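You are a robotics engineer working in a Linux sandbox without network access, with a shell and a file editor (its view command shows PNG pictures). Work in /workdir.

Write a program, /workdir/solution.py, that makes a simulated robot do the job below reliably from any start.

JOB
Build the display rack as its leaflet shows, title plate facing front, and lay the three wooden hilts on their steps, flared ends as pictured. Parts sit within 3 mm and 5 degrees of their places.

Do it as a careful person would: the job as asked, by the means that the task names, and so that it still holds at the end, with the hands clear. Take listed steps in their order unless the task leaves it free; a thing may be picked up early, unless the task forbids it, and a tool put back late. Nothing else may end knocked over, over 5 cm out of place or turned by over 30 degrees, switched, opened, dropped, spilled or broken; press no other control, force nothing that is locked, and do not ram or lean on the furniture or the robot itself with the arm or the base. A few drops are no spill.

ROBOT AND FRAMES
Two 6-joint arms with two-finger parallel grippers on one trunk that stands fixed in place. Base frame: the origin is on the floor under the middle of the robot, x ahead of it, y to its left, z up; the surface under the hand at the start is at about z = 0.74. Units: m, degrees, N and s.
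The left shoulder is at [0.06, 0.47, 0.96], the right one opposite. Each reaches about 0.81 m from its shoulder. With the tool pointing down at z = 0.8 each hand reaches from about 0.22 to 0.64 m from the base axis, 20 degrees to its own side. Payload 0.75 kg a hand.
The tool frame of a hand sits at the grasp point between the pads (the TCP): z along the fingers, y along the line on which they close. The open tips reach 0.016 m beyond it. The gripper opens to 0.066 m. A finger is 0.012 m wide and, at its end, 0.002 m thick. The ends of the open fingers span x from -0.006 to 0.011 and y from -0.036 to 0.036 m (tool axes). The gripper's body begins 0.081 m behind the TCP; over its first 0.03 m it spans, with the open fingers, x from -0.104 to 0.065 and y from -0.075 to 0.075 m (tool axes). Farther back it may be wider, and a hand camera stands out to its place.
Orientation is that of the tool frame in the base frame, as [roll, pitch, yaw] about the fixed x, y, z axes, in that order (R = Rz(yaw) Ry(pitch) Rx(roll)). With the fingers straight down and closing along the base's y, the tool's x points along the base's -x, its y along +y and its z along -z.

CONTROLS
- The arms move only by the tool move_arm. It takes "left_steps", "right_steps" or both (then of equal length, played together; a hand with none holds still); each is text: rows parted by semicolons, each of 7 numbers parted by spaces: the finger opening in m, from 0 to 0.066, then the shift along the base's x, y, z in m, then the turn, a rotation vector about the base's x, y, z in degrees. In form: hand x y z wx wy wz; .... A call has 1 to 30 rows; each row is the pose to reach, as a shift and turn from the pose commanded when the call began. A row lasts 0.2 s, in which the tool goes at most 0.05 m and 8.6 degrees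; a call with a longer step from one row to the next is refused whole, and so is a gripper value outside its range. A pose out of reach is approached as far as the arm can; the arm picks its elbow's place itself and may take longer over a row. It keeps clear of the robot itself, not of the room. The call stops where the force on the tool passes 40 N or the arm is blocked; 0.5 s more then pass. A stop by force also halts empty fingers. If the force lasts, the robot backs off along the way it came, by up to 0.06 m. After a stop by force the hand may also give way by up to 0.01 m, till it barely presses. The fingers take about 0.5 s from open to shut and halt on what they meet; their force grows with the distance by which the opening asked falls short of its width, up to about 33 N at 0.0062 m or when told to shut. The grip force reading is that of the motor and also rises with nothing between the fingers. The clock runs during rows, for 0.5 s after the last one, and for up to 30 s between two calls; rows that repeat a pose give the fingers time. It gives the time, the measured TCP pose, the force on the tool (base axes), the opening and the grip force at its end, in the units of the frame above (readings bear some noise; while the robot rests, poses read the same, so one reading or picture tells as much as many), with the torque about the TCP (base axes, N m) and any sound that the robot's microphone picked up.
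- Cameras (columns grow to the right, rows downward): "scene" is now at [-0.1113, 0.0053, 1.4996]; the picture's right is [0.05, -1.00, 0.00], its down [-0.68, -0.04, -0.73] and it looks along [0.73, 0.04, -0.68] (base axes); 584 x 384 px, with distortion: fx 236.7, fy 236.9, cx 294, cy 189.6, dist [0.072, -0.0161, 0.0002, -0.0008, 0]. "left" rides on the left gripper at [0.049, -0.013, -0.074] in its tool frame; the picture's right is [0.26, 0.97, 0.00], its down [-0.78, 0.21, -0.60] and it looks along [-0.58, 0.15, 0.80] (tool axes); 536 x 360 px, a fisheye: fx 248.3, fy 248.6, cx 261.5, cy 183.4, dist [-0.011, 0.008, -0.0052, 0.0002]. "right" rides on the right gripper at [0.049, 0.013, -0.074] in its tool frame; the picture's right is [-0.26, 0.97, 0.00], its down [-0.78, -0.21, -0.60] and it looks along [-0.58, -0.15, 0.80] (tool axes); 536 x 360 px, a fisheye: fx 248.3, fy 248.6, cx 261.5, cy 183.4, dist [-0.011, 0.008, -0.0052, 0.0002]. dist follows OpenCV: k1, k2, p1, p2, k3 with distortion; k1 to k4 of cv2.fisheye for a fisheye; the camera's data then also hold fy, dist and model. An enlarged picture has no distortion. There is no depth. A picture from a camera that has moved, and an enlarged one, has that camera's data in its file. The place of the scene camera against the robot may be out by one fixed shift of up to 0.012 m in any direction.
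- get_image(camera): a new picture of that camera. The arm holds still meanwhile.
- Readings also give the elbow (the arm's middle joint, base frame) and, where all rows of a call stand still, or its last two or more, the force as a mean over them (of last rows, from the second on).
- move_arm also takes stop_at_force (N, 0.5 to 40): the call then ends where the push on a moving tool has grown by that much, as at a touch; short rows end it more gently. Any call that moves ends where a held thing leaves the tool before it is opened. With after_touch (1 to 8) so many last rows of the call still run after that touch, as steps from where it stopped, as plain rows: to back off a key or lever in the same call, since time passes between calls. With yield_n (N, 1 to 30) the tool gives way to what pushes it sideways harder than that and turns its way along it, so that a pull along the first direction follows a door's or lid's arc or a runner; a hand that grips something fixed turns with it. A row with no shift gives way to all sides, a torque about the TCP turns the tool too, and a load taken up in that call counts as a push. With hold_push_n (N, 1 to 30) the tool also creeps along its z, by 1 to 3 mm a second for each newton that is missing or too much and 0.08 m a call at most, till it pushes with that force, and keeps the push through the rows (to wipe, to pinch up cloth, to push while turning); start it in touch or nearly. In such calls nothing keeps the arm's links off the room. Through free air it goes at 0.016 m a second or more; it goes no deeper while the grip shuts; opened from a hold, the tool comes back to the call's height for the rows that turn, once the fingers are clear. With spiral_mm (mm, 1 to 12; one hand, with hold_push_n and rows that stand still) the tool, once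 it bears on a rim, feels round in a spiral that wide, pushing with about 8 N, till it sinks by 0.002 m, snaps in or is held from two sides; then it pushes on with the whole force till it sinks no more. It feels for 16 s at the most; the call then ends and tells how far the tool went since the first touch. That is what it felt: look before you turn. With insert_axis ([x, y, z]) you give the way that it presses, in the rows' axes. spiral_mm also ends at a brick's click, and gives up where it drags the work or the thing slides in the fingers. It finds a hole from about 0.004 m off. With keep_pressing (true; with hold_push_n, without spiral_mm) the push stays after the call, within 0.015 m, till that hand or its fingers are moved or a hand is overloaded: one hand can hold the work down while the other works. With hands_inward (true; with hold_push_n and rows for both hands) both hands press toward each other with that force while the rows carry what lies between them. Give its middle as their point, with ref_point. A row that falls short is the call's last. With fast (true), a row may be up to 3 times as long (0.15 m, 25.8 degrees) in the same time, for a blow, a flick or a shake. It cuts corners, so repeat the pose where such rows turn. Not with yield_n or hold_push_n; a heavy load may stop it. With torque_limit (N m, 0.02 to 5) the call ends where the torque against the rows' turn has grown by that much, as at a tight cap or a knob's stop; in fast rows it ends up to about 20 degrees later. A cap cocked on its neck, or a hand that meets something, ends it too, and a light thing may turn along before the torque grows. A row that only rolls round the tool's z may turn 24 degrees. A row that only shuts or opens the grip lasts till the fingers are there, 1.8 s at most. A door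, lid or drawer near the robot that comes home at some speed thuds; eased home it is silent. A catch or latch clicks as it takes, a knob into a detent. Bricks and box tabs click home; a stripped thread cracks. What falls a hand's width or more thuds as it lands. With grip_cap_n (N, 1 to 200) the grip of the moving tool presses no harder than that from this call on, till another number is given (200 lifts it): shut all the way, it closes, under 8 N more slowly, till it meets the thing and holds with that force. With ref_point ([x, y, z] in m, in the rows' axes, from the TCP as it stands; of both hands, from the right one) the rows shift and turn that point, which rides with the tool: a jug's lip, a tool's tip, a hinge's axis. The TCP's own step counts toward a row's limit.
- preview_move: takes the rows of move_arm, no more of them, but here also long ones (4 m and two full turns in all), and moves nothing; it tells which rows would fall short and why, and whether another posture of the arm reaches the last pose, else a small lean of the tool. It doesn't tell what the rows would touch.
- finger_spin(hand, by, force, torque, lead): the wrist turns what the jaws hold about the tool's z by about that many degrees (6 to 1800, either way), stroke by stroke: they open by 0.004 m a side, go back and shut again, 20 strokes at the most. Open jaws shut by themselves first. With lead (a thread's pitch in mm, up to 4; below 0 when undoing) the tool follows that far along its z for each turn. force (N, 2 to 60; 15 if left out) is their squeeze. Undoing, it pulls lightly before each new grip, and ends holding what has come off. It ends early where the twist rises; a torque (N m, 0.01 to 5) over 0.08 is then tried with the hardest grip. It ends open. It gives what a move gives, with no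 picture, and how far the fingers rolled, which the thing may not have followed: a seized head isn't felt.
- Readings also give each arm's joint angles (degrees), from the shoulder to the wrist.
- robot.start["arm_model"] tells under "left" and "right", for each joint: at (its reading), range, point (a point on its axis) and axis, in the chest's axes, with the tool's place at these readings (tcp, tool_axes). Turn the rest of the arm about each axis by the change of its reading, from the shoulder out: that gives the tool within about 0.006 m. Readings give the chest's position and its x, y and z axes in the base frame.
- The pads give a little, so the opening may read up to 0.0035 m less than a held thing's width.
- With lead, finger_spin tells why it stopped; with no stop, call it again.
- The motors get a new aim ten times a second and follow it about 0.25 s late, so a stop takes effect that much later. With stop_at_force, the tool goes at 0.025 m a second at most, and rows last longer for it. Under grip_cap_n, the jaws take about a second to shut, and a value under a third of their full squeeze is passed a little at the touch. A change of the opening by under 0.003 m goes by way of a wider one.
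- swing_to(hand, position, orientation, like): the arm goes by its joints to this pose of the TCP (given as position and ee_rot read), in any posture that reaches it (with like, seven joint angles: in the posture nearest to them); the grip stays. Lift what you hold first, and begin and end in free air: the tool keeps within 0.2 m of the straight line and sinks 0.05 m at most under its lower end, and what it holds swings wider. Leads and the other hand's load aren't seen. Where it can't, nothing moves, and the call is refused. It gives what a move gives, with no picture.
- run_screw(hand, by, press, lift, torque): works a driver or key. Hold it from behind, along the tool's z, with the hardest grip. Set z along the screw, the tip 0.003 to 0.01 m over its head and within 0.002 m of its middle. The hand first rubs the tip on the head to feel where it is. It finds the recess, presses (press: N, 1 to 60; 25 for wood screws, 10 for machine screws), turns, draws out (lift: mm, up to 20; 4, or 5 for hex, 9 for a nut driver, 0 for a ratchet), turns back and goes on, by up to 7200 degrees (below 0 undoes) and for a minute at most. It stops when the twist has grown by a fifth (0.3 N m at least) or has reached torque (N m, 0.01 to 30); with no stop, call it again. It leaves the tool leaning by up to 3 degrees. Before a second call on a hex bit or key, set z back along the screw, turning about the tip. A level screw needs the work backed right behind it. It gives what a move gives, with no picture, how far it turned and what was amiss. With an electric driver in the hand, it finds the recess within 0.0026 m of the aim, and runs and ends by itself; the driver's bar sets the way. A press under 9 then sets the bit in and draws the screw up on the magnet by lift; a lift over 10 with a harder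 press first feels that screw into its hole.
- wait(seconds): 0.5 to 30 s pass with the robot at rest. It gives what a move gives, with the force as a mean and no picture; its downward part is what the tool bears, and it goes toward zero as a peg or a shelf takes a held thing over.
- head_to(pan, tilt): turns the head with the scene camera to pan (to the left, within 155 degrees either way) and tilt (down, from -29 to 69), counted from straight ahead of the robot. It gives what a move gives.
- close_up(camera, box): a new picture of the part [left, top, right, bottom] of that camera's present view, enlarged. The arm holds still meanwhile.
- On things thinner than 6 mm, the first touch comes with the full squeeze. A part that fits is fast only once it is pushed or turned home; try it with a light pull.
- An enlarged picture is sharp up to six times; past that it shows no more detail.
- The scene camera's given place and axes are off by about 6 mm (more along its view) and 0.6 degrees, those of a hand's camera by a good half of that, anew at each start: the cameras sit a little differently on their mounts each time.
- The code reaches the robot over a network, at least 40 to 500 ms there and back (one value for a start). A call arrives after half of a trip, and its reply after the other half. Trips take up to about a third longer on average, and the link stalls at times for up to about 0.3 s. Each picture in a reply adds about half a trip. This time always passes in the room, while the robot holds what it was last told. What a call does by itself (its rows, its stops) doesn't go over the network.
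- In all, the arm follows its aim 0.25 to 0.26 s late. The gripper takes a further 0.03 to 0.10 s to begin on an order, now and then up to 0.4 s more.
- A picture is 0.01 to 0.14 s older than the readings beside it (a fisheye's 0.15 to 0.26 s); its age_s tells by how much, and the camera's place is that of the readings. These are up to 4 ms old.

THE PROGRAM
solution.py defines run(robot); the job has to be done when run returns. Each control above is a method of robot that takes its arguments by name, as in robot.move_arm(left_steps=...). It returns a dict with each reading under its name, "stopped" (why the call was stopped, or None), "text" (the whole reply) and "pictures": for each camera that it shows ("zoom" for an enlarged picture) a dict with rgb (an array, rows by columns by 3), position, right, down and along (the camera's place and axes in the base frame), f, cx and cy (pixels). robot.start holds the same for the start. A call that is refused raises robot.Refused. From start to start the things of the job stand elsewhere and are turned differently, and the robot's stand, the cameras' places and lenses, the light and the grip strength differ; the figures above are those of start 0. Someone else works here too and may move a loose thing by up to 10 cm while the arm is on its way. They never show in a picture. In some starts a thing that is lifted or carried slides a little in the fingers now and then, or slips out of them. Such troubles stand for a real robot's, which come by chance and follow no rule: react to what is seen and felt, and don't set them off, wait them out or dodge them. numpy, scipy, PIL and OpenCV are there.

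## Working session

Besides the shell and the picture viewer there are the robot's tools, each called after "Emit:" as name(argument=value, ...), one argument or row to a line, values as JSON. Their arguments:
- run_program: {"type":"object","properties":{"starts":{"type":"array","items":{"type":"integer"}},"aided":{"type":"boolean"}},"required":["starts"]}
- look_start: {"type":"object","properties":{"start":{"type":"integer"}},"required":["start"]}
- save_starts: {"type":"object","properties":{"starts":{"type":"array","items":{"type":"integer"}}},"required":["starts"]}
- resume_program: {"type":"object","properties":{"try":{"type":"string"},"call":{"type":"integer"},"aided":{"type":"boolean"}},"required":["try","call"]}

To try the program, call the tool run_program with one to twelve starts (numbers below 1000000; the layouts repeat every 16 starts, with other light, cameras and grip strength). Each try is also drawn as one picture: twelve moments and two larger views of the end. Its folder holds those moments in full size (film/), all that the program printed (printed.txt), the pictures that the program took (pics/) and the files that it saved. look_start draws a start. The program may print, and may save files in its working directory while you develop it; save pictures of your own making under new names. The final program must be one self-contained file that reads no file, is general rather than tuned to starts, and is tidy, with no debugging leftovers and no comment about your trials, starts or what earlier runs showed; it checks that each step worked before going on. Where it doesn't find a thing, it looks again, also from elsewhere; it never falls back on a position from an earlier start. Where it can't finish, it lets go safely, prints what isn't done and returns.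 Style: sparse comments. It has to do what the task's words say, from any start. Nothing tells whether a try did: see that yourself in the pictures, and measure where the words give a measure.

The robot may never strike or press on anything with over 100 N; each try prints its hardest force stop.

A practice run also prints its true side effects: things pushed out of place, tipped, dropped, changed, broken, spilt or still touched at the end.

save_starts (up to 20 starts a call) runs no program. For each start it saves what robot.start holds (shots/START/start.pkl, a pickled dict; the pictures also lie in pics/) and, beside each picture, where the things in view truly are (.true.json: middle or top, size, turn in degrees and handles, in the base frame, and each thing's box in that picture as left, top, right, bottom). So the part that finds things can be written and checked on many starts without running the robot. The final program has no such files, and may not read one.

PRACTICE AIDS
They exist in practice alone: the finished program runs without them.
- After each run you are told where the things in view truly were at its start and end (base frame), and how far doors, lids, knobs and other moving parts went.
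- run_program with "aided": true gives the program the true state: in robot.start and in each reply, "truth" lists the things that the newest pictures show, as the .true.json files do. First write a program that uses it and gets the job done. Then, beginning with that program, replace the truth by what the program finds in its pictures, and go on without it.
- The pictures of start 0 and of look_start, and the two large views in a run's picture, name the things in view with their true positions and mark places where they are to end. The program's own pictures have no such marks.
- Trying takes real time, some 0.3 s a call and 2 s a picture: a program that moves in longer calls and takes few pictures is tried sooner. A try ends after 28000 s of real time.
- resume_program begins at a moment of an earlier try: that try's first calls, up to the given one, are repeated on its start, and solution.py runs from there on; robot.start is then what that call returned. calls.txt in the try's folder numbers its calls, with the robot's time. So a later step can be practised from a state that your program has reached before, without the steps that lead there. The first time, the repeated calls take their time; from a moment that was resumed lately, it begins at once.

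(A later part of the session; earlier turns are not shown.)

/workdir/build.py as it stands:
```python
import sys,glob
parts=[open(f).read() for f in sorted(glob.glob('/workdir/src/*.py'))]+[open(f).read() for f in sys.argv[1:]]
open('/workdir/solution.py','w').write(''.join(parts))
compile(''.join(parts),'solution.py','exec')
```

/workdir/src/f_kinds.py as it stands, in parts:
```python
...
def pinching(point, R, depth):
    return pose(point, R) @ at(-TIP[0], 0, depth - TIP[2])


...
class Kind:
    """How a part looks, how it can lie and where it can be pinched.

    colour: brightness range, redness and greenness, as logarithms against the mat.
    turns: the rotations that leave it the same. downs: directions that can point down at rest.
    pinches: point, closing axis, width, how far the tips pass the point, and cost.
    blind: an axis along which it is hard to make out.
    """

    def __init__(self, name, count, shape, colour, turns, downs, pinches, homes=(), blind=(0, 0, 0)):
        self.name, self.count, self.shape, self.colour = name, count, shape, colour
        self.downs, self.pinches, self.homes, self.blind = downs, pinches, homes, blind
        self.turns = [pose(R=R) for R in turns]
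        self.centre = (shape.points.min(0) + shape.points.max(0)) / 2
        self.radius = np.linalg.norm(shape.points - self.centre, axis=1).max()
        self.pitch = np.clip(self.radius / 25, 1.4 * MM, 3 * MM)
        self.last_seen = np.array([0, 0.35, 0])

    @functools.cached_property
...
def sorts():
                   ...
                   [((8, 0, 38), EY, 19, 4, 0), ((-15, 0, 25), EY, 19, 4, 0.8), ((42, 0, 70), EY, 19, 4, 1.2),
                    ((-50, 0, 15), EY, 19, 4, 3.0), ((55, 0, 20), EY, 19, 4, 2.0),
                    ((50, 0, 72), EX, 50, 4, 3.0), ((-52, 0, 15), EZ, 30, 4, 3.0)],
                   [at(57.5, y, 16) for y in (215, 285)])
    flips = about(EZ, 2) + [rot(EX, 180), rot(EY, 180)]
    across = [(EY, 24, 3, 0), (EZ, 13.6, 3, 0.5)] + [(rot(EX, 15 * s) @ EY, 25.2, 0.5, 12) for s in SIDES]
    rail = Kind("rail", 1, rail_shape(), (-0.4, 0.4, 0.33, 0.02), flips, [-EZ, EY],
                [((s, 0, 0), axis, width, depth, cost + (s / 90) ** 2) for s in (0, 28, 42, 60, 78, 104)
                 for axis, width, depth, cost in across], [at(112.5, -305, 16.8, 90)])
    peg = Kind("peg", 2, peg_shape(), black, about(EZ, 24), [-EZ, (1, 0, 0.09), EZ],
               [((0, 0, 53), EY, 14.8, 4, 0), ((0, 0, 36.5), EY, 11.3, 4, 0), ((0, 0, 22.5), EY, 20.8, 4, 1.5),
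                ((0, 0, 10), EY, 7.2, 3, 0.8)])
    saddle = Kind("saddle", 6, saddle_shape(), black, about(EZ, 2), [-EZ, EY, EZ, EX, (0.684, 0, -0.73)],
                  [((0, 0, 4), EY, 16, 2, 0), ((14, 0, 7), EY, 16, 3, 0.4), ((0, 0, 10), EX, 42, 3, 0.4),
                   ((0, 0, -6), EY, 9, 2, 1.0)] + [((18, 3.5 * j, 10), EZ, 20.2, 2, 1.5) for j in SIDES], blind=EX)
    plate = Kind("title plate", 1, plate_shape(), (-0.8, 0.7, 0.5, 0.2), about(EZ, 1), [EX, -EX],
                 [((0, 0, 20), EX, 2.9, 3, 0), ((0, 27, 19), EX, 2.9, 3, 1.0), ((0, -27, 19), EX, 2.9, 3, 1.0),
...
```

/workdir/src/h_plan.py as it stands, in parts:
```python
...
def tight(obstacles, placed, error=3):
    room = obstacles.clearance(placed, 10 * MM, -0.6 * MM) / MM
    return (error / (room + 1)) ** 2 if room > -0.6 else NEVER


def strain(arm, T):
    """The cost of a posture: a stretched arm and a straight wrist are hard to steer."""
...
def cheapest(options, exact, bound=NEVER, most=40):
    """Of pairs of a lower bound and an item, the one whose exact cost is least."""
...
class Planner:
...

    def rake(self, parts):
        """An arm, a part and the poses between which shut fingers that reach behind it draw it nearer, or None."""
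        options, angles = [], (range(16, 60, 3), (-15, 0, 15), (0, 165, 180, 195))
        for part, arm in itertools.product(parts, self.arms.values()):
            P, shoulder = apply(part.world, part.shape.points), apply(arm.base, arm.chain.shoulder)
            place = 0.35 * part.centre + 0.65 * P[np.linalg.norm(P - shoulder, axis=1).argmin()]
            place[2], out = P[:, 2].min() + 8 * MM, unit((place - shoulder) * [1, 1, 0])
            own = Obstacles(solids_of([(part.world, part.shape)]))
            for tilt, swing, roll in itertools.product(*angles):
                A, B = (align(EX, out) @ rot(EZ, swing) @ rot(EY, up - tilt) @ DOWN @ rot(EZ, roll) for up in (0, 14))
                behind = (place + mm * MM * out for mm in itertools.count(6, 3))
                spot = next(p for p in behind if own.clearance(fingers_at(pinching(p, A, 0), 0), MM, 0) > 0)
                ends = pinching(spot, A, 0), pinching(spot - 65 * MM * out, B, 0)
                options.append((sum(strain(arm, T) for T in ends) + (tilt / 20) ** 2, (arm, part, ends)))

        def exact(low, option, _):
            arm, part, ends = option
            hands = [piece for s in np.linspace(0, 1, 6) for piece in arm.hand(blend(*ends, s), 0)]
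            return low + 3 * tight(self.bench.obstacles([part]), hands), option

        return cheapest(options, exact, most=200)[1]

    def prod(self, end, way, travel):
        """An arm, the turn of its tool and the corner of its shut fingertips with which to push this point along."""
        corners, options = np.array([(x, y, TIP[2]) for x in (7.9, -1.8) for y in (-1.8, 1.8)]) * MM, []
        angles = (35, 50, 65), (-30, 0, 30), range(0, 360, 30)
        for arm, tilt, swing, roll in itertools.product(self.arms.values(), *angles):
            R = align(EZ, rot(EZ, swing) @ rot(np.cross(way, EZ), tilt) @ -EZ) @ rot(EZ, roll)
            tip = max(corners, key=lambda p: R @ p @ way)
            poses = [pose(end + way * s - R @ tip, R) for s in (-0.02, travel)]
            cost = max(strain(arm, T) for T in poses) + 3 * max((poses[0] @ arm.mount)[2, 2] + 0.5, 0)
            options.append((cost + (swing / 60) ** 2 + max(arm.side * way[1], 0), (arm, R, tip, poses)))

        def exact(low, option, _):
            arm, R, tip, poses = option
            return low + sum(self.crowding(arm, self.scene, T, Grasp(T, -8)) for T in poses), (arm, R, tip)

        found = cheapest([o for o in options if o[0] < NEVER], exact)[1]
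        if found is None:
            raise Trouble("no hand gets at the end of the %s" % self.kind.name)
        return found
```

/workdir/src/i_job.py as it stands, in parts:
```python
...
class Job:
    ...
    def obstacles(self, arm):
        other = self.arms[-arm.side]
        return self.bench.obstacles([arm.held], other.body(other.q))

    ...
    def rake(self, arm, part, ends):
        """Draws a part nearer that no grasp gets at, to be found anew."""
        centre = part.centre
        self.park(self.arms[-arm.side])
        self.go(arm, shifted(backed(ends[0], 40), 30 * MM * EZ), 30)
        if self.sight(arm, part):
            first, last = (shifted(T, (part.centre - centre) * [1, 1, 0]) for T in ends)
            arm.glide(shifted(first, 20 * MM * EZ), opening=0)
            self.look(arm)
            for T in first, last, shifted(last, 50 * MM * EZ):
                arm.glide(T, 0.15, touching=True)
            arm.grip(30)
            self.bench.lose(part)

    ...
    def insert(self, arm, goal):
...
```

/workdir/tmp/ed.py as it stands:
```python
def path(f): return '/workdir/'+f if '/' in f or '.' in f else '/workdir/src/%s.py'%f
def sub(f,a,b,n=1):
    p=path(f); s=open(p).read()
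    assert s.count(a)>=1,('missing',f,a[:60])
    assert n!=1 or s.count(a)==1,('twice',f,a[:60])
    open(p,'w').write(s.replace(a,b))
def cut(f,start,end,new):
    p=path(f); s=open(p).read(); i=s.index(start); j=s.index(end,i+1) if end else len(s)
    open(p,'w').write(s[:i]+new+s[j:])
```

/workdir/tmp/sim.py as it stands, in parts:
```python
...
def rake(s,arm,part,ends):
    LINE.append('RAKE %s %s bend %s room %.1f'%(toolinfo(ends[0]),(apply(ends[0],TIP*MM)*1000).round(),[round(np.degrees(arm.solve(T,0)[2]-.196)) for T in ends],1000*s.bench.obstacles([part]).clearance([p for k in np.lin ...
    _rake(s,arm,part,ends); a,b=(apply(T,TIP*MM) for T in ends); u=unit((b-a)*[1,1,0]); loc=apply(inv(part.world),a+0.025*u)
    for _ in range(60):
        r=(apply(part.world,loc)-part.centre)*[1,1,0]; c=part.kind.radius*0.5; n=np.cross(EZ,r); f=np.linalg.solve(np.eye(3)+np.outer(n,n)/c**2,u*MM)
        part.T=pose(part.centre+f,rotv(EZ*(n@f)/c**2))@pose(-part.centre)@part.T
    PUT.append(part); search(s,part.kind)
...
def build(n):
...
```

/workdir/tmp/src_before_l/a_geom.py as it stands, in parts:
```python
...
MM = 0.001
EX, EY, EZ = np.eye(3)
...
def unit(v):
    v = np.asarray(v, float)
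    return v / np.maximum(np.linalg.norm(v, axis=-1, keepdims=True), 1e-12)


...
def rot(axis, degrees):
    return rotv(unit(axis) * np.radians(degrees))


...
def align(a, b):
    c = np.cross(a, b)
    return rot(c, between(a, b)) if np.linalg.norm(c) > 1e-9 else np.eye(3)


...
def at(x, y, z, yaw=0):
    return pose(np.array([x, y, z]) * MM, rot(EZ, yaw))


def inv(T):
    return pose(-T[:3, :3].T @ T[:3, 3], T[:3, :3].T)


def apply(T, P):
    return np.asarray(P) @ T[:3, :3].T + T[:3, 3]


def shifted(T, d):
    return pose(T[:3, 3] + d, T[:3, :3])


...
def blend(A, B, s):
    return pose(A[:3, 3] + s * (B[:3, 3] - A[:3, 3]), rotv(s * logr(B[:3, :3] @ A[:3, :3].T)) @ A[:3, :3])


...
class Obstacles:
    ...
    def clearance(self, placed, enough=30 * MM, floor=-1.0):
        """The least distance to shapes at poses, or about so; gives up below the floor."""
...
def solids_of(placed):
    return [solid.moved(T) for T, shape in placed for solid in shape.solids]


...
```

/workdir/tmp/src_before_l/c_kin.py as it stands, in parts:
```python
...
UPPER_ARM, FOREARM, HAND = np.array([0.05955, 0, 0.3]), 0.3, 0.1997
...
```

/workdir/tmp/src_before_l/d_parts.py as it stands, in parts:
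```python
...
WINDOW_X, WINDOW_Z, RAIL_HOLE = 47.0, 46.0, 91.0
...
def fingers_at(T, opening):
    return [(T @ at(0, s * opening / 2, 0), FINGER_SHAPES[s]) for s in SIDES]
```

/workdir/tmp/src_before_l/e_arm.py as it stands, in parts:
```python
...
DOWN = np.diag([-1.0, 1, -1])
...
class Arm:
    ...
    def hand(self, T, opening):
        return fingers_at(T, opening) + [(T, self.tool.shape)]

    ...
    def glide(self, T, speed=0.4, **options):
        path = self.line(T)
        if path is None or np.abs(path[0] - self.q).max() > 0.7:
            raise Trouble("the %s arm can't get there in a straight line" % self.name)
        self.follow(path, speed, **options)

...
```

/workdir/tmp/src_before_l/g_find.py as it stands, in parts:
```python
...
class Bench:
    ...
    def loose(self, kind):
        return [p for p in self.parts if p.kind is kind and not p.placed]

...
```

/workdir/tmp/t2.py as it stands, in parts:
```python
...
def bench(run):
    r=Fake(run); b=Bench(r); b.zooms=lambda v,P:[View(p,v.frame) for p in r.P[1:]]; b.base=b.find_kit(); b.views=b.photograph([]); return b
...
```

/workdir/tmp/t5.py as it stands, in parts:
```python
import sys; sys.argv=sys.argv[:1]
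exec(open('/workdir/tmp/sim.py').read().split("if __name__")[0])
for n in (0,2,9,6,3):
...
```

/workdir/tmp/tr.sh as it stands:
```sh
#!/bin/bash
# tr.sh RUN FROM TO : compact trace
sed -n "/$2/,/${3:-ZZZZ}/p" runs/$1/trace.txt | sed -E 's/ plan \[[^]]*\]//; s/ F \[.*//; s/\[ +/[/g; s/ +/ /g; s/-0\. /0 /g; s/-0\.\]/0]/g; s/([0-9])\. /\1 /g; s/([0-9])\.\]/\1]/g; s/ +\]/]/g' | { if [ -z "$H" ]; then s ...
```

```bash
cd /workdir && grep -h " snatch" runs/030*/trace.txt | sort | uniq -c; cat > tmp/t1.py <<'E'
import sys; sys.path.insert(0,'tmp')
from sim import *
j=build(9); g=j.goals[2]; part=j.bench.loose(g.kind)[0]; arm=j.arms[-1]
P, shoulder = apply(part.world, part.shape.points), apply(arm.base, arm.chain.shoulder)
place = 0.35 * part.centre + 0.65 * P[np.linalg.norm(P - shoulder, axis=1).argmin()]
place[2], out = P[:, 2].min() + 8 * MM, unit((place - shoulder) * [1, 1, 0])
print(place,out,np.linalg.norm((place-shoulder)[:2]),shoulder,np.degrees(arm.chain.low),np.degrees(arm.chain.high))
own = Obstacles(solids_of([(part.world, part.shape)])); ob=j.bench.obstacles([part])
for tilt,roll in itertools.product(range(40,64,3),(0,135,150,165,180,195,210)):
    A, B = (align(EX, out) @ rot(EY, up - tilt) @ DOWN @ rot(EZ, roll) for up in (0, 14))
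    behind = (place + mm * MM * out for mm in itertools.count(6, 3))
    spot = next(p for p in behind if own.clearance(fingers_at(pinching(p, A, 0), 0), MM, 0) > 0)
    ends = pinching(spot, A, 0), pinching(spot - 65 * MM * out, B, 0)
    w=np.linalg.norm(apply(ends[0],[0,0,-HAND])-shoulder)
    print(tilt,roll,round(np.linalg.norm(spot-place)*1000),'wrist %.3f'%w,[round(strain(arm,T),1) for T in ends],[round(1000*ob.clearance(arm.hand(blend(*ends,s),0))) for s in (0,.5,1)])
E
./py tmp/t1.py | sed 's/np.float64//g'
```

```text
      1  snatch ('left', np.float64(34.9), 'tilt 38 az -115 camz -1.0')
     15  snatch None
[ 0.16 -0.3   0.01] [ 0.98  0.18 -0.  ] 0.7180462791135194 [-0.55 -0.43  0.21] [-175. -104.    2. -175. -105. -175.] [175.  70. 178. 175. 126. 175.]
40 0 36 wrist 0.619 [inf, inf] [5, 5, 6]
40 135 48 wrist 0.627 [inf, inf] [5, 6, 6]
40 150 48 wrist 0.626 [inf, inf] [2, 2, 6]
40 165 45 wrist 0.623 [inf, inf] [-10, -1, 6]
40 180 39 wrist 0.617 [inf, inf] [-14, 1, 6]
40 195 45 wrist 0.623 [inf, inf] [-12, 0, 6]
40 210 48 wrist 0.626 [inf, inf] [-8, 1, 6]
43 0 39 wrist 0.613 [inf, (2.8)] [5, 5, 6]
43 135 54 wrist 0.625 [inf, inf] [5, 5, 6]
43 150 51 wrist 0.622 [inf, inf] [0, -4, 6]
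43 165 45 wrist 0.615 [inf, (3.1)] [-12, -7, 6]
43 180 42 wrist 0.612 [inf, inf] [-16, -5, 6]
43 195 48 wrist 0.618 [inf, (4.1)] [-15, -7, 6]
43 210 51 wrist 0.622 [inf, inf] [-13, -6, 6]
46 0 39 wrist 0.606 [inf, (1.7)] [5, 5, 6]
46 135 60 wrist 0.624 [inf, inf] [5, 5, 6]
46 150 57 wrist 0.620 [inf, inf] [3, -8, 6]
46 165 51 wrist 0.614 [inf, (2.6)] [-10, -14, 5]
46 180 45 wrist 0.608 [inf, inf] [-16, -11, 6]
46 195 51 wrist 0.614 [inf, (2.6)] [-13, -13, 5]
46 210 57 wrist 0.620 [inf, inf] [-9, -15, 6]
49 0 42 wrist 0.602 [inf, (1.4)] [5, 5, 5]
49 135 72 wrist 0.629 [inf, inf] [0, 5, 5]
49 150 66 wrist 0.622 [inf, inf] [-5, -11, 0]
49 165 57 wrist 0.613 [inf, (2.4)] [-6, -16, 3]
49 180 48 wrist 0.604 [inf, inf] [-15, -16, 5]
49 195 57 wrist 0.613 [inf, (2.4)] [-7, -14, 5]
49 210 66 wrist 0.622 [inf, inf] [-5, -12, 5]
52 0 45 wrist 0.598 [inf, (1.3)] [4, 5, 5]
52 135 87 wrist 0.637 [inf, inf] [-5, 5, 5]
52 150 81 wrist 0.631 [inf, inf] [-12, -2, -10]
52 165 63 wrist 0.613 [inf, (2.3)] [-6, -16, -6]
52 180 54 wrist 0.604 [inf, inf] [-9, -18, 5]
52 195 66 wrist 0.616 [inf, (2.7)] [-6, -17, 1]
52 210 81 wrist 0.631 [inf, inf] [-6, -14, -7]
55 0 48 wrist 0.596 [inf, (1.4)] [4, 4, 5]
55 135 99 wrist 0.644 [inf, inf] [-11, 4, 5]
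55 150 99 wrist 0.644 [inf, inf] [-15, -2, -8]
55 165 81 wrist 0.626 [inf, inf] [-13, -12, -15]
55 180 60 wrist 0.605 [inf, inf] [-11, -18, -1]
55 195 81 wrist 0.626 [inf, inf] [-13, -15, -14]
55 210 99 wrist 0.644 [inf, inf] [-13, -2, -15]
58 0 51 wrist 0.594 [inf, (1.6)] [4, 4, 1]
58 135 105 wrist 0.645 [inf, inf] [-14, -2, 5]
58 150 102 wrist 0.642 [inf, inf] [-17, -6, -13]
58 165 99 wrist 0.639 [inf, inf] [-21, -6, -15]
58 180 69 wrist 0.609 [inf, inf] [-19, -19, -11]
58 195 99 wrist 0.639 [inf, inf] [-21, -6, -16]
58 210 105 wrist 0.645 [inf, inf] [-17, -6, -14]
61 0 57 wrist 0.595 [inf, (2.2)] [4, 4, -3]
61 135 108 wrist 0.644 [inf, inf] [-14, -6, 5]
61 150 108 wrist 0.644 [inf, inf] [-25, -11, -7]
61 165 105 wrist 0.640 [inf, inf] [-29, -11, -16]
61 180 96 wrist 0.632 [inf, inf] [-27, -9, -18]
61 195 105 wrist 0.640 [inf, inf] [-29, -11, -16]
61 210 108 wrist 0.644 [inf, inf] [-25, -6, -16]
```

```bash
cd /workdir && cat > tmp/e.py <<'E'
from ed import *
cut('h_plan','    def rake(self, parts):','    def prod(self, end, way, travel):','''    def rake(self, parts):
        """An arm, a part and the poses between which shut fingertips on top of it draw it nearer, or None."""
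        options, angles = [], (range(16, 56, 2), (-12, 0, 12), (0, 180))
        for part, arm, S in itertools.product(parts, self.arms.values(), self.kind.turns[:2]):
            place = apply(part.world @ S, self.kind.notch)
            place[2] = apply(part.world, part.shape.points)[:, 2].max()
            out = unit((place - apply(arm.base, arm.chain.shoulder)) * [1, 1, 0])
            for tilt, swing, roll in itertools.product(*angles):
                A, B = (align(EX, out) @ rot(EZ, swing) @ rot(EY, up - tilt) @ DOWN @ rot(EZ, roll) for up in (0, 12))
                ends = pinching(place + 5 * MM * out, A, 0), pinching(place - 65 * MM * out, B, 0)
                cost = sum(strain(arm, shifted(T, -3 * MM * EZ)) for T in ends)
                options.append((cost + (tilt / 15) ** 2, (arm, part, ends)))

        def exact(low, option, _):
            arm, part, ends = option
            hands = [piece for s in np.linspace(0, 1, 6) for piece in arm.hand(blend(*ends, s), 0)]
            return low + 3 * tight(self.bench.obstacles([part]), hands), option

        return cheapest(options, exact, most=200)[1]

''')
sub('i_job','''            for T in first, last, shifted(last, 50 * MM * EZ):
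                arm.glide(T, 0.15, touching=True)
''','''            for T, up in (first, -3), (last, -3), (last, 50):
                arm.glide(shifted(T, up * MM * EZ), 0.15, touching=True)
''')
sub('f_kinds','''    blind: an axis along which it is hard to make out.
''','''    blind: an axis along which it is hard to make out. notch: where a fingertip gets a hold on it.
''')
sub('f_kinds','''homes=(), blind=(0, 0, 0)):''','''homes=(), blind=(0, 0, 0), notch=None):''')
sub('f_kinds','''        self.last_seen = np.array([0, 0.35, 0])
''','''        self.notch, self.last_seen = self.centre if notch is None else notch * MM, np.array([0, 0.35, 0])
''')
sub('f_kinds','''[at(112.5, -305, 16.8, 90)])''','''[at(112.5, -305, 16.8, 90)], notch=RAIL_HOLE * EX)''')
sub('tmp/sim.py','loc=apply(inv(part.world),a+0.025*u)','loc=apply(inv(part.world),a+0.005*u)')
sub('tmp/sim.py','range(60):','range(68):')
E
./py tmp/e.py && cat ed.py && grep -n "def rake" -A24 src/h_plan.py | tail -6 && ./py build.py && (time timeout 500 ./py tmp/sim.py 9) 2>&1 | cut -c1-700
```

```text
cat: ed.py: No such file or directory
```

```bash
cd /workdir && cat tmp/ed.py && grep -n "def rake" -A24 src/h_plan.py | tail -6 && ./py build.py && (time timeout 500 ./py tmp/sim.py 9) 2>&1 | cut -c1-700
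```

```text
def path(f): return '/workdir/'+f if '/' in f or '.' in f else '/workdir/src/%s.py'%f
def sub(f,a,b,n=1):
    p=path(f); s=open(p).read()
    assert s.count(a)>=1,('missing',f,a[:60])
    assert n!=1 or s.count(a)==1,('twice',f,a[:60])
    open(p,'w').write(s.replace(a,b))
def cut(f,start,end,new):
    p=path(f); s=open(p).read(); i=s.index(start); j=s.index(end,i+1) if end else len(s)
    open(p,'w').write(s[:i]+new+s[j:])
412-
413-    def prod(self, end, way, travel):
414-        """An arm, the turn of its tool and the corner of its shut fingertips with which to push this point along."""
415-        corners, options = np.array([(x, y, TIP[2]) for x in (7.9, -1.8) for y in (-1.8, 1.8)]) * MM, []
416-        angles = (35, 50, 65), (-30, 0, 30), range(0, 360, 30)
417-        for arm, tilt, swing, roll in itertools.product(self.arms.values(), *angles):
== layout 9
right upright     3.5s  79 L[tilt 45 az    0 camz -0.2 bend 51 w19 p[43  0 69]] R[tilt 18 az   50 camz -0.9 bend 73 w19 p[-49   0  14]] -> tilt 45 az   -0 camz -1.0 bend 1.15 wrist 0.61 room 8.8
left upright      1.2s  43 L[tilt 60 az    0 camz 0.1 bend 67 w19 p[-14   0  24]] -> tilt 60 az   -0 camz 0.1 bend 0.66 wrist 0.78 room 14.3
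rail             29.0s 226 RAKE tilt 44 az   12 camz -0.2 [ 169. -279.   14.] bend [31, 50] room 10.4 PUT [ 158. -362.    7.] R[tilt 21 az   -4 camz -0.9 bend 28 w25 p[-79  -1   2]] L[tilt 83 az  -99 camz -0.6 bend 91 w24 p[-28   0   0]] R[tilt 75 az  100 camz -0.3 bend 97 w25 p[79 -1  2]] -> tilt 31 az   65 camz -0.5 bend 0.47 wrist 1.05 room 30.0 R[tilt 31 az   65 camz -0.5 bend 33 w25 p[-105    1    2]] -> tilt 33 az   66 camz -0.4 bend 0.52 wrist 1.02 room 30.0
e_arm.py:161: UserWarning: Gimbal lock detected. Setting third angle to zero since it is not possible to uniquely determine all angles.
right peg         3.6s  81 L[tilt 45 az   41 camz -1.0 bend 92 w15 p[ 0 -1 52]] R[tilt 70 az  105 camz 0.2 bend 84 w11 p[ 1  1 36]] -> tilt 90 az   60 camz 0.6 bend 0.96 wrist 0.98 room 2.0
left peg          2.3s  51 L[tilt 75 az   -8 camz 0.4 bend 102 w11 p[ 0  1 36]] -> tilt 75 az  -60 camz 0.4 bend 0.75 wrist 0.60 room 0.7
right saddle 3    1.5s  42 R[tilt 45 az   20 camz -1.0 bend 68 w16 p[14  0  7]] -> tilt 45 az   -0 camz -1.0 bend 0.66 wrist 0.80 room 3.1
right saddle 2    1.9s  73 L[tilt  0 az  107 camz -0.8 bend 64 w20 p[-18   5  10]] R[tilt 51 az  114 camz -0.7 bend 69 w16 p[14  0  7]] -> tilt 30 az   -0 camz -1.0 bend 0.70 wrist 0.94 room 3.1
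right saddle 1    1.1s  51 R[tilt 30 az   92 camz -1.0 bend 25 w16 p[-14   0   7]] -> tilt 30 az   -0 camz -1.0 bend 1.02 wrist 0.78 room 3.0
left saddle 3     5.6s 129 L[tilt  3 az  -81 camz -0.8 bend 64 w16 p[-14   0   7]] R[tilt 82 az   82 camz -0.4 bend 99 w16 p[14  0  7]] L[tilt 74 az  -77 camz -0.6 bend 104 w16 p[-14   0   7]] -> tilt 75 az    0 camz 0.4 bend 0.47 wrist 0.81 room 3.1
left saddle 2     2.7s  50 L[tilt 45 az  -29 camz -1.0 bend 30 w22 p[-14   0   7]] -> tilt 45 az    0 camz -1.0 bend 0.45 wrist 0.94 room 3.0
left saddle 1     3.5s 123 L[tilt 45 az   36 camz -0.2 bend 64 w22 p[-17   4  10]] R[tilt 70 az  102 camz -0.8 bend 87 w42 p[ 0  0 10]] L[tilt 55 az -102 camz -0.6 bend 81 w16 p[-14   0   7]] -> tilt 45 az    0 camz -1.0 bend 0.63 wrist 0.85 room 3.2
title plate       0.8s  42 R[tilt 30 az   90 camz -1.0 bend 60 w3 p[ 0 27 19]] -> tilt 30 az   90 camz -1.0 bend 0.59 wrist 1.00 room 6.0
cream hilt        1.2s  28 R[tilt 15 az   90 camz -0.9 bend 68 w33 p[ 6  0 -5]] -> tilt 33 az   28 camz -0.7 bend 0.79 wrist 0.68 room 19.9
red hilt          1.1s  28 R[tilt 33 az   66 camz -0.9 bend 59 w33 p[ 5  1 -6]] -> tilt 41 az   49 camz -0.8 bend 0.63 wrist 0.65 room 5.0
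brown hilt        1.7s  28 R[tilt 15 az   90 camz -0.9 bend 91 w33 p[ 4  0 22]] -> tilt 47 az   21 camz -0.5 bend 0.48 wrist 0.67 room 2.4
review []
sim 1099.2000000000007 calls 474 looks 164

real	1m1.856s
user	1m1.773s
sys	0m0.071s
```

```bash
cd /workdir && for r in runs/029_* runs/028_*; do echo $r; awk '/===== right peg/{p=1} /===== right saddle of step 3/{p=0} p' $r/trace.txt | grep -E "set_in|home|result|close_on" | sed -E 's/ +/ /g' | cut -c1-75 | grep -vE "^ close_on" | tr '\n' ';' | sed 's/set_in/\n  /g'; echo; done | cut -c1-260; H=1 W=200 tmp/tr.sh 029_start58 '===== right peg' '===== left peg' | tail -22
```

```text
runs/029_start51
 
   349 right peg right tilt 60 az 75 camz -0.9 [23. 57. 58. 70. 48. 82; home 375 True [ 0.77 0.24 0.68 0.11 -0.08 -0.9 ] w 11.5; result [-0.2 -0.1 0.24 0.11 0.46 -0.24] merit 0.70; 
   395 left peg left tilt 60 az -89 camz -0.9 [19. 62. 45. 64. 64. 83.; home 413 True [ 0.17 -0.34 0.54 -1.17 1.15 1.75] w 13.1; result [ 0.18 0.02 0.08 -0.27 0.23 1.63] merit 0.78;
runs/029_start52
 
   307 right peg right tilt 60 az 90 camz -0.9 [19. 43. 87. 78. 56. 58; home 339 True [ 0.11 -1.04 0.35 -3.75 1.61 0.3 ] w 11.9; result [-0.07 -0.29 0.12 -0.56 0.62 0.37] merit 0.61; 
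   358 left peg left tilt 45 az -89 camz -1.0 [31. 46. 72. 51. 48. 91.; home 382 True [ 0.63 -0.43 0.66 -0.27 1.72 0.24] w 11.8; result [ 0.33 0.27 0.17 -0.19 0.49 0.36] merit 0.71;
runs/029_start56
 
   329 right peg right tilt 60 az 90 camz -0.9 [31. 47. 76. 74. 48. 69; home 346 True [ 0.55 0.56 0.11 0.35 0.36 -0.15] w 12.9; result [ 0.6 0.6 0.04 0.46 0.05 -0.21] merit 0.68; 
   408 left peg left tilt 15 az -88 camz -0.9 [ 32. 41. 67. 10. 65. 11; home 426 True [-0.03 0.43 0.18 0.44 0.38 0.37] w 12.9; result [0.14 0.31 0.07 0.08 0.17 0.42] merit 0.85;
runs/029_start58
 
   250 right peg right tilt 60 az 90 camz -0.9 [25. 44. 81. 75. 55. 65; home 269 True [-0.45 0.25 0.35 0.52 1.62 0.06] w 13.0; result [0.31 0.09 0.14 0.25 0.32 0.14] merit 0.72; 
   289 left peg left tilt 45 az -90 camz -1.0 [28. 42. 80. 51. 48. 80.; home 317 True [ 0.16 -0.04 0.38 0.57 1.27 0.38] w 11.9; result [ 0.16 0.08 0.1 -0.1 0.56 0.47] merit 0.77;
runs/029_start59
 result [-0.3 0.39 -0.07 0.03 -0.79 0.31] merit 0.77; 
   314 right peg right tilt 61 az 90 camz -0.9 [27. 58. 54. 68. 56. 82; home 331 True [-0.23 0.5 0.17 0.42 0.7 -0.05] w 13.2; result [-0.06 0.46 -0.02 0.57 0.51 0. ] merit 0.68; 
   350 left peg left tilt 45 az -90 camz -1.0 [17. 47. 68. 54. 60. 86.; home 380 True [-0.07 0.23 0.5 0.21 0.74 -0.2 ] w 11.4; result [-0.3 -0.04 -0.07 -0.77 1.16 -0.11] merit 0.53;
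runs/029_start61

runs/029_start62
 result [-1.02 -0.14 0.62 -0.96 -0.95 -0.58] merit 0.70; 
   419 right peg right tilt 60 az 89 camz -0.9 [19. 41. 87. 75. 58. 63; home 443 True [0.25 0.42 0.6 0.13 0.47 0.15] w 13.3; result [-0. 0.2 0.28 0.16 0.51 0.12] merit 0.63; result [ 0.04 0.11 -0.53 -0.02 -0.53 0.29] merit 0.65; 
   628 left peg left tilt 30 az -88 camz -1.0 [ 34. 47. 60. 30. 58. 11; home 660 True [-0.74 0.17 1.2 -0.32 1.64 -0.41] w 13.7; result [ 0.07 0.17 0.18 -0.24 0.4 -0.43] merit 0.77;
runs/029_start71
 
   277 right peg right tilt 44 az 89 camz -1.0 [24. 39. 84. 53. 49. 79; home 304 True [ 0.24 0.17 0.36 -0.34 1.25 -1.34] w 11.8; result [ 0.45 -0.08 0.07 0.32 0.24 -1.36] merit 0.67; 
   323 left peg left tilt 45 az -90 camz -1.0 [30. 48. 68. 51. 52. 86.; home 342 True [ 0.16 -0.15 1.01 0.23 0.2 0.34] w 11.5; result [ 0.21 0.23 0.22 -0.09 0.15 0.29] merit 0.74;
runs/028_start49
 
   276 right peg right tilt 90 az 60 camz 0.6 [ 30. 49. 104. 148. 67. ; home 293 True [ 0.11 0.15 0.76 -0.64 0.16 -0.32] w 11.5; result [ 0.14 0.1 0.04 -0.16 0.56 -0.34] merit 0.72; 
   311 left peg left tilt 45 az -90 camz -1.0 [26. 42. 79. 53. 50. 87.; home 339 True [ 0.41 -0.06 0.77 -0.06 1.29 0.62] w 11.8; result [ 0.41 3.31 0.1 -0.19 0.6 0.5 ] merit 0.65; 
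   358 left peg left tilt 95 az -90 camz 0.6 [ 21. 61. 79. 108. 80. -1; 
   407 left peg left tilt 86 az -90 camz 0.5 [ 20. 56. 81. 101. 73. -1; 
   479 left peg left tilt 60 az -89 camz -0.9 [23. 44. 84. 76. 53. 63.; 
   546 left peg left tilt 58 az -89 camz -0.9 [24. 45. 82. 73. 53. 68.;
runs/028_start50
 
   289 right peg right tilt 90 az 75 camz 0.6 [ 15. 47. 111. 114. 82. ; home 306 True [ 0.06 -0.24 0.81 0.18 -0.5 0.84] w 11.7; result [ 0.01 0.07 0.45 0.01 -0.05 0.8 ] merit 0.62; 
   324 left peg left tilt 45 az -90 camz -1.0 [39. 44. 75. 53. 43. 93.; home 343 True [ 0.53 -0.46 0.24 -1.86 0.69 0.89] w 11.7; result [ 0.57 -0.09 -0. -0.48 0.18 0.92] merit 0.76;
runs/028_start54
 
   274 right peg right tilt 90 az 75 camz 0.6 [ 35. 51. 98. 134. 67. -; home 297 True [ 0.39 0.92 1.44 1.84 -1.12 -0.37] w 11.6; result [-0.18 0.24 0.45 0.2 0.35 -0.4 ] merit 0.69; 
   321 left peg left tilt 45 az -90 camz -1.0 [24. 32. 98. 58. 48. 72.; home 340 True [ 0.65 -0.46 0.07 -1.2 0.24 1.07] w 11.7; result [ 0.14 0.04 0.2 -0.17 0.15 1.21] merit 0.71;
runs/028_start55
 
   324 right peg right tilt 44 az 90 camz -1.0 [24. 40. 83. 52. 49. 81; home 344 True [ 0.33 -0.13 -0.05 0.4 0.97 -0.67] w 11.5; result [ 0.45 0.06 0. 0.35 0.26 -0.65] merit 0.69; 
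   364 left peg left tilt 45 az -90 camz -1.0 [30. 47. 69. 52. 52. 85.; home 382 True [ 0.49 -0.64 0.35 -1.28 0.63 0.34] w 11.9; result [ 0.37 -0.3 0.18 -0.13 0.27 0.53] merit 0.73;
===== right peg 236
-- state 236 right peg t=434
 look 240 r q0.71/803 cam [-0.4 0.3 1.1] | peg m0.83 0.83/67 [0.1 0.3 -0.3 0.6 -0.5 0]
 look 242 r q0.71/764 cam [-1.4 -0.3 0.3] | peg m0.89 0.89/68 [0 -0.1 0.1 -0.2 0.3 0]
 close_on 242 right peg tilt 60 az 60 camz -0.9 at [0 1 53] w 14.8 centre [-114.1 227.4 30]
 prod inch 246 want 0.10 got [0.49 -0.2 -0.91]
 closed 247 width 13.0 off [-0.48 1.4 0.32 0.31 -0.13 0.22]
 look 250 r q0.74/610 cam [-1.1 -0.1 0.4] | peg m0.80 0.80/36 [0.4 -0.7 -0.2 -0.6 -0.3 0.1]
-- state 250 right peg t=476
 set_in 250 right peg right tilt 60 az 90 camz -0.9 [25 44 81 75 55 65]
 look 256 r q0.70/700 0.80/898 0.71/1011 cam [-1.2 -1 0.4] | peg m0.76 0.68/40 0.75/61 0.82/62 [-0.1 0 0.1 -0.4 0.3 0] | host 0.77/309 [60.4 0.5 65] roll -0.3 | host 0.77/535 [14 -69.8 19.3] roll -0.4
 look 261 r q0.71/706 0.79/885 0.70/955 cam [-1.8 -0.5 0.1] | peg m0.68 0.62/43 0.69/58 0.75/22 [0.1 0.1 -0.4 0.6 0.1 0] | host 0.79/304 [60.5 0.5 64.9] roll -0.4 | host 0.77/560 [14 -69.8 19.2] roll 
 inch 262 h 4.5->4.0 aim [-0.4 -0.7 0] err [0.1 1.2 0] rot [-0.1 1.2 0.1]
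 inch 263 h 2.0->2.5 aim [-0.1 -0.2 0] err [-0.4 0.4 0] rot [0 1.3 0.4]
 PUSH 264 h -4.5->-4.0 aim [0 0 0] err [0.5 -0.8 0] rot [0.1 1.2 0.4]
 look 269 r q0.72/751 0.79/848 0.70/912 cam [-1.6 -0.4 -0.3] | peg m0.71 0.60/34 0.84/43 0.38/5 [0 -0.1 -0.4 -0.4 0.1 0] | host 0.73/298 [60.4 -1.3 64.9] roll -0.4 | host 0.80/664 [13.5 -69.9 19.3] ro
 home 269 True [-0.45 0.25 0.35 0.52 1.62 0.06] w 13.0
 look 275 r q0.71/758 0.77/883 0.72/970 cam [-1.4 0.2 0.1] | peg m0.72 0.68/49 0.74/59 0.91/20 [-0.1 0.1 -0.2 -1.3 0.3 0] | host 0.70/287 [60.3 -1.4 64.8] roll -0.4 | host 0.79/684 [13.5 -70.2 19.2] r
 result [0.31 0.09 0.14 0.25 0.32 0.14] merit 0.72
===== left peg 275
```

```bash
cd /workdir && cat exp/drop.py; for r in 030_start52 030_start56 030_start59 030_start61; do echo "#### $r"; awk '/===== title plate/{p=1} /===== cream/{p=0} p' runs/$r/trace.txt | grep -vE "^  look|prod inch|^-- state" | sed -E 's/ +/ /g' | cut -c1-170 | head -42; done
```

```text
DROPS={'right upright':(0,12),'rail':(8,0),'title plate':(-12,0),'cream hilt':(18,0)}; DROP=[]
@patch(Job)
def pick(old,self,arm,part,grasp,goal):
    natural=abs(self.robot.start['left_position'][0]-0.3443)<2e-4 and goal.name=='right upright'
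    DROP[:]=[goal.name] if goal.name in DROPS and not natural and not goal.engaged(part) else []
    try: old(self,arm,part,grasp,goal)
    finally: DROP.clear()
@patch(Job)
def move_by(old,self,arm,*shifts,**k):
    if DROP and arm.held and abs(shifts[0][2]-0.05)<1e-6:
        x,y=DROPS.pop(DROP[0]); s=np.sign(self.robot.start['right_position'][1]*1e4%2-1) or 1
        old(self,arm,np.array([x*s if DROP[0]!='title plate' else x*s*0.8,y*s,22])*MM); say(' FORCED DROP',self.robot.n); SUM.append('DROP'); arm.grip(arm.width+8); arm.grip(0)
    return old(self,arm,*shifts,**k)
@patch(Job)
def set_in(old,self,arm,goal):
    if isinstance(goal,Cradle): say(' would lay',toolinfo(arm.tool_for(goal.world))); SUM.append('READY'); raise Done
    old(self,arm,goal)
@patch(Job)
def achieve(old,self,goal):
    try: old(self,goal)
    except Done:
        if isinstance(goal,Cradle): raise
        for kind in self.bench.kinds: pass
SKIP=['left peg']+['%s saddle of step %d'%(s,k) for s in('left','right') for k in(1,2,3)]
#### 030_start52
===== title plate 345
 close_on 349 right title plate tilt 0 az -69 camz -0.8 at [ 0. 0. 20.] w 2.9 centre [-152.3 -0.4 13.8]
 closed 353 width 2.2 off [-0.95 0.44 -1.1 -0.07 -0.01 0.25]
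 FORCED DROP 355
 TROUBLE 357 the title plate slipped out [0.0, 27.5]
 search 358 title plate
 hunt 1.4s []
 hunt 6.4s []
 hunt 20.6s []
 hunt 0.7s [('title plate', 0.72, [-185, 0, -11], 90)]
 snatch None
 TROUBLE 368 no hand gets at the title plate [66.1, 27.5]
 search 368 title plate
 hunt 1.6s []
 hunt 6.4s []
 hunt 22.5s []
 hunt 13.4s [('title plate', 0.71, [-185, 1, -11], 90)]
 snatch None
 TROUBLE 377 no hand gets at the title plate [66.1, 27.5]
 search 377 title plate
 hunt 1.8s []
 hunt 8.0s []
 hunt 20.7s []
 hunt 12.5s []
 hunt 6.5s [('title plate', 0.77, [-185, -1, -10], 90)]
 snatch None
 TROUBLE 389 no hand gets at the title plate [66.1, 66.3]
 search 389 title plate
 hunt 1.5s []
 hunt 7.6s []
 hunt 28.3s []
 hunt 12.2s [('title plate', 0.7, [-183, -3, 10], 133)]
 snatch None
 TROUBLE 398 no hand gets at the title plate [66.1, 66.3]
#### 030_start56
===== title plate 504
 close_on 512 left title plate tilt 3 az 86 camz -0.8 at [ 0. 0. 20.] w 2.9 centre [-152.7 -1.9 15.9]
 closed 516 width 1.9 off [ 0.98 0.31 -0.16 0.03 -0. 0.12]
 FORCED DROP 518
 TROUBLE 520 the title plate slipped out [21.8, 0.0]
 search 521 title plate
 hunt 3.1s [('title plate', 0.81, [-142, 0, 2], 90)]
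 hunt 5.7s [('title plate', 0.79, [-144, 1, 35], 114)]
 NOT AS EXPECTED 0.049502350659850834
 hunt 8.3s [('title plate', 0.96, [-139, -1, 13], 171)]
 NOT AS EXPECTED 0.8276839781527119
 snatch None
 TROUBLE 533 no hand gets at the title plate [21.8, 17.1]
 search 533 title plate
 hunt 3.3s [('title plate', 0.8, [-142, 0, 2], 90)]
 hunt 14.5s [('title plate', 0.9, [-145, 2, 10], 169)]
 NOT AS EXPECTED 0.008651028293012699
 snatch None
 TROUBLE 543 no hand gets at the title plate [21.8, 43.9]
 search 543 title plate
 hunt 2.7s []
 hunt 34.1s [('title plate', 0.9, [-142, 0, 17], 177)]
 hunt 0.4s []
 close_on 556 left title plate tilt 2 az -57 camz -0.8 at [ 0. 27. 19.] w 2.9 centre [-141.7 1.3 12.5]
 TROUBLE 562 the title plate wasn't caught [21.8, 17.0]
 closed 562 width 17.0 off [-0.69 0.65 47.34 -0.07 0.03 -0.24]
 snatch ('left', np.float64(34.9), 'tilt 38 az -115 camz -1.0')
 close_on 566 left title plate tilt 37 az -117 camz -1.0 at [ -0. -27. 19.] w 34.9 centre [-143.6 -0.3 15.2]
 closed 570 width 2.0 off [ 2.84 -3.54 3.69 -0.49 -0.05 0.29]
 put_down 573
 search 576 title plate
 hunt 3.5s []
 hunt 37.2s [('title plate', 0.91, [-121, 21, 39], 72)]
 hunt 8.3s [('title plate', 0.8, [-123, -10, 19], 28)]
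 NOT AS EXPECTED 0.6017595456440052
 hunt 17.1s [('title plate', 0.76, [-124, 0, 14], 178)]
 NOT AS EXPECTED 0.4149652275256095
 close_on 591 left title plate tilt 31 az 65 camz -0.4 at [ 0. 27. 19.] w 2.9 centre [-124.6 0.1 14.5]
 closed 595 width 2.0 off [-0.75 -0.32 -1.31 0.13 0. -0.03]
 hand_over 598 [-97. -54. 161.] tilt 74 az -34 camz -0.6
 shifted in hand m0.62 [-0. 7.1 -1.9 4.7 0.1 0.2]
 close_on 606 right title plate tilt 75 az 87 camz -0.3 at [ 0. -0. 20.] w 2.9 centre [-87.6 -63.8 154.5]
#### 030_start59
===== title plate 331
 close_on 337 left title plate tilt 16 az -90 camz -0.9 at [ 0. 0. 20.] w 2.9 centre [-152.5 0.3 15.7]
 closed 341 width 1.9 off [ 1.17 -0.68 -0.08 -0.01 0.02 -0.16]
 FORCED DROP 343
 TROUBLE 345 the title plate slipped out [21.8, 0.0]
 search 346 title plate
 hunt 0.1s [('title plate', 0.78, [-158, -1, 15], 2)]
 hunt 0.8s [('title plate', 0.95, [-125, 0, 1], 90)]
 NOT AS EXPECTED 0.0016638539871842984
 snatch None
 TROUBLE 357 no hand gets at the title plate [21.8, 16.5]
 search 357 title plate
 hunt 0.1s [('title plate', 0.77, [-158, -1, 15], 2)]
 hunt 0.9s [('title plate', 0.94, [-125, 0, 1], 90)]
 NOT AS EXPECTED 0.0017495488331105546
 snatch None
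 TROUBLE 368 no hand gets at the title plate [21.8, 16.5]
 search 368 title plate
 hunt 0.1s [('title plate', 0.77, [-158, -1, 15], 2)]
 hunt 0.7s [('title plate', 0.94, [-125, 0, 1], 90)]
 NOT AS EXPECTED 0.0036786318307569944
 snatch None
 TROUBLE 379 no hand gets at the title plate [21.8, 16.5]
 search 379 title plate
 hunt 0.1s [('title plate', 0.77, [-158, -1, 15], 2)]
 hunt 12.6s [('title plate', 0.95, [-125, 0, 0], 93)]
 NOT AS EXPECTED 0.001429681812669686
 snatch None
 TROUBLE 390 no hand gets at the title plate [21.8, 16.5]
#### 030_start61
===== title plate 313
 close_on 320 left title plate tilt 17 az -88 camz -0.9 at [ 0. 0. 20.] w 2.9 centre [-152.8 -0.5 15.2]
 closed 324 width 2.2 off [-0.93 -1.43 -0.05 -0.09 -0.02 -0.08]
 FORCED DROP 326
 TROUBLE 328 the title plate slipped out [21.8, 0.0]
 search 329 title plate
 hunt 1.9s []
 hunt 1.4s [('title plate', 0.79, [-138, 1, 1], 90)]
 snatch None
 TROUBLE 337 no hand gets at the title plate [21.8, 30.0]
 search 337 title plate
 hunt 1.7s []
 hunt 20.7s [('title plate', 0.84, [-143, 7, 33], 120)]
 hunt 14.4s [('title plate', 0.81, [-137, 7, 20], 151)]
 NOT AS EXPECTED 0.40129381849921864
 close_on 350 right title plate tilt 26 az 27 camz -0.7 at [ 0. -27. 19.] w 2.9 centre [-137.8 9. 20.8]
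 closed 354 width 2.0 off [ 0.62 1.69 -0.23 0.36 0.16 -0.22]
 shifted in hand m0.54 [ 0.6 1. 0.4 0.2 -4.4 -0.6]
 hand_over 357 [-53. -21. 147.] tilt 85 az 79 camz -0.2
 shifted in hand m0.15 [-1. 0.2 -2.7 -6.4 -1.8 1.3]
 TROUBLE 367 the title plate wasn't caught [2.0, 17.0]
 hand_over 367 [-76. -22. 136.] tilt 81 az 91 camz -0.7
 shifted in hand m0.32 [-1.6 -0.1 -2. -2.8 -1.6 1.2]
 TROUBLE 378 the title plate wasn't caught [2.0, 17.0]
 put_down 378
 search 381 title plate
 hunt 1.5s [('title plate', 0.84, [-117, 33, 1], 90)]
 snatch None
 TROUBLE 390 no hand gets at the title plate [12.1, 17.0]
```

```bash
cd /workdir && grep -n "^class View" -A62 src/b_vision.py && grep -n "^def lookup" -A8 src/b_vision.py && cat tmp/st.py && ls runs/029_start58 | grep -v "^o_" && H=1 W=120 tmp/tr.sh 029_start58 '===== title' '===== red' | grep -E "look|state|result" | cut -c1-100
```

```text
33:class View:
34-    def __init__(self, picture, frame):
35-        self.frame = frame
36-        self.f = np.array([picture["f"], picture.get("fy", picture["f"])], float)
37-        self.c = np.array([picture["cx"], picture["cy"]], float)
38-        self.model = picture.get("model", "pinhole")
39-        self.k = np.array(picture.get("dist", np.zeros(5)), float)
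40-        self.rgb = np.asarray(picture["rgb"])
41-        self.size = np.array(self.rgb.shape[1::-1])
42-        self.image = cv2.GaussianBlur(self.rgb.astype(np.float32), (0, 0), 0.7)
43-        self.blurred = {0: self.image}
44-        self.bystanders = []
45-
46-    def smooth(self, sigma):
47-        if sigma not in self.blurred:
48-            self.blurred[sigma] = cv2.GaussianBlur(self.image, (0, 0), sigma)
49-        return self.blurred[sigma]
50-
51-    def pixels(self, P):
52-        k = self.k
53-        if self.model == "fisheye":
54-            r = np.maximum(np.hypot(P[..., 0], P[..., 1]), 1e-12)
55-            t = np.minimum(np.arctan2(r, P[..., 2]), 1.7)
56-            s = t * t
57-            scale = t * (1 + s * (k[0] + s * (k[1] + s * (k[2] + s * k[3])))) / r
58-            return P[..., :2] * scale[..., None] * self.f + self.c
59-        p = P[..., :2] / np.maximum(P[..., 2:], 1e-4)
60-        if self.model != "pinhole":
61-            x, y = p[..., 0], p[..., 1]
62-            s = np.minimum(x * x + y * y, 3)
63-            p = p * (1 + s * (k[0] + s * k[1]))[..., None] + np.stack(
64-                [2 * k[2] * x * y + k[3] * (s + 2 * x * x), k[2] * (s + 2 * y * y) + 2 * k[3] * x * y], -1)
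65-        return p * self.f + self.c
66-
67-    def project(self, P):
68-        return self.pixels(apply(inv(self.frame.world), P))
69-
70-    def inside(self, uv, margin=4):
71-        ok = ((uv > margin) & (uv < self.size - 1 - margin)).all(-1)
72-        if self.model == "fisheye":
73-            ok &= np.linalg.norm((uv - self.c) / self.f, axis=-1) < 1.0
74-        return ok
75-
76-    def box(self, point):
77-        """The part of the picture round a point that bears the greatest enlargement."""
78-        tile = self.size / 5.5
79-        corner = np.clip(self.project(point) - tile / 2, 0, self.size - tile)
80-        return np.r_[corner, corner + tile].astype(int).tolist()
81-
82-    def derivative(self, P):
83-        return np.stack([self.pixels(P + e * 1e-5) - self.pixels(P - e * 1e-5) for e in np.eye(3)], -1) / 2e-5
84-
85-
86-def hidden(eye, P, things):
87-    out = np.zeros(len(P), bool)
88-    for thing in things:
89-        back = inv(thing.world)
90-        e, Q = apply(back, eye), apply(back, P)
91-        for solid in thing.shape.solids:
92-            out |= solid.blocks(e, Q, thing.grow)
93-    return out
94-
95-
96:def lookup(image, uv):
97-    flat = np.clip(uv, -5, 5000).astype(np.float32).reshape(-1, 2)
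98-    pad = 1024 - len(flat) % 1024
99-    flat = np.vstack([flat, np.zeros((pad, 2), np.float32)]).reshape(-1, 1024, 2)
100-    values = cv2.remap(image, flat, None, cv2.INTER_LINEAR, borderMode=cv2.BORDER_REPLICATE)
101-    return values.reshape((-1,) + image.shape[2:])[:uv.size // 2].reshape(uv.shape[:-1] + image.shape[2:])
102-
103-
104-class Marks:
"""load(run,call): a Job restored from a debug run's state"""
from dev import *
import types
os.makedirs('/workdir/tmp/smoke',exist_ok=True); _cwd=os.getcwd(); os.chdir('/workdir/tmp/smoke'); exec(open('/workdir/exp/debug.py').read()); os.chdir(_cwd)
class R0:
    Refused=KeyError; n=0; t=0
def load(run,call):
    global RESUME
    S=pickle.load(open('/workdir/runs/%s/states.pkl'%run,'rb')); RESUME=dict(start=S['start'],state=S[call]); JOB.clear()
    return Job(R0())
calls.txt
end.pkl
film.png
log.pkl
printed.txt
solution.py
states.pkl
trace.txt
-- state 579 title plate t=1122
 look 582 l q0.73/323 cam [1.8 0.6 0.4] | title plate m0.84 0.84/64 [0.3 -0.4 -0.6 -0.4 -1.5 0.1]
 look 584 l q0.72/301 cam [1.4 0.3 1.1] | title plate m0.75 0.75/80 [0 0.1 0.2 0 0.3 0]
 look 591 l q0.71/426 cam [0.9 0.2 0.9] | title plate m0.56 0.80/72 [0.2 -0.5 0 0.3 0 0.1]
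-- state 591 title plate t=1152
 look 595 l q0.67/462 0.74/723 0.72/1205 cam [0.3 0.4 0.5] | title plate m0.55 0.74/55 0.35/43 0.51/
 look 600 l q0.71/279 0.76/683 0.72/1030 cam [1.4 0.3 1.2] | title plate m0.75 0.81/70 0.72/44 0.68/
 look 609 l q0.77/228 0.74/627 0.71/950 cam [2 0.4 0.5] | title plate m0.82 0.87/54 0.83/30 0.74/29 
 look 615 l q0.76/385 0.76/701 0.72/1202 cam [1.3 0.8 0.5] | title plate m0.86 0.91/64 0.87/68 0.79/
 result [-0.15 -1.16 0.19 0.11 -0.57 0.59] merit 0.86
-- state 615 cream hilt t=1193
 look 620 r q0.68/282 cam [-0.5 0.2 0.3] | cream hilt m0.74 0.74/128 [-0.3 0.2 -0.3 0.1 0.4 0.1]
 look 622 r q0.70/297 cam [-1.6 -0.4 0.4] | cream hilt m0.78 0.78/144 [-0.1 0 0.1 0.1 0 0]
 look 629 r q0.67/316 cam [-1.1 -0.3 0] | cream hilt m0.68 0.69/149 [0.4 -0.3 0.4 0.2 0.1 -0.2]
-- state 629 cream hilt t=1229
 look 633 r q0.71/615 0.70/1101 0.66/603 cam [-0.7 0 1.1] | cream hilt m0.68 0.68/148 0.65/119 0.73/
 look 637 r q0.69/561 0.71/1031 0.63/483 cam [-2 -0.1 0.6] | cream hilt m0.72 0.74/148 0.67/112 0.74
 look 641 r q0.69/550 0.70/1017 0.63/460 cam [-2 -0.1 0.5] | cream hilt m0.70 0.76/148 0.64/112 0.71
 look 645 r q0.68/556 0.69/1013 0.62/448 cam [-1.9 0.3 -0.3] | cream hilt m0.68 0.75/149 0.58/110 0.
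 look 649 r q0.69/552 0.69/1013 0.62/447 cam [-1.4 -0.5 -0.6] | cream hilt m0.68 0.75/149 0.59/111 0
 look 653 r q0.68/554 0.70/1020 0.61/451 cam [-1.3 -0.2 -0.4] | cream hilt m0.70 0.75/149 0.64/112 0
 look 657 r q0.69/551 0.70/1025 0.62/452 cam [-1.8 -0.3 -0.3] | cream hilt m0.70 0.76/148 0.62/112 0
 look 663 r q0.72/691 0.69/1064 0.65/638 cam [-1.5 0.7 -0.5] | cream hilt m0.69 0.77/125 0.60/115 0.
 result [0 -0.01 -0.14 0.21 -0.04 0.37] merit 0.69
```

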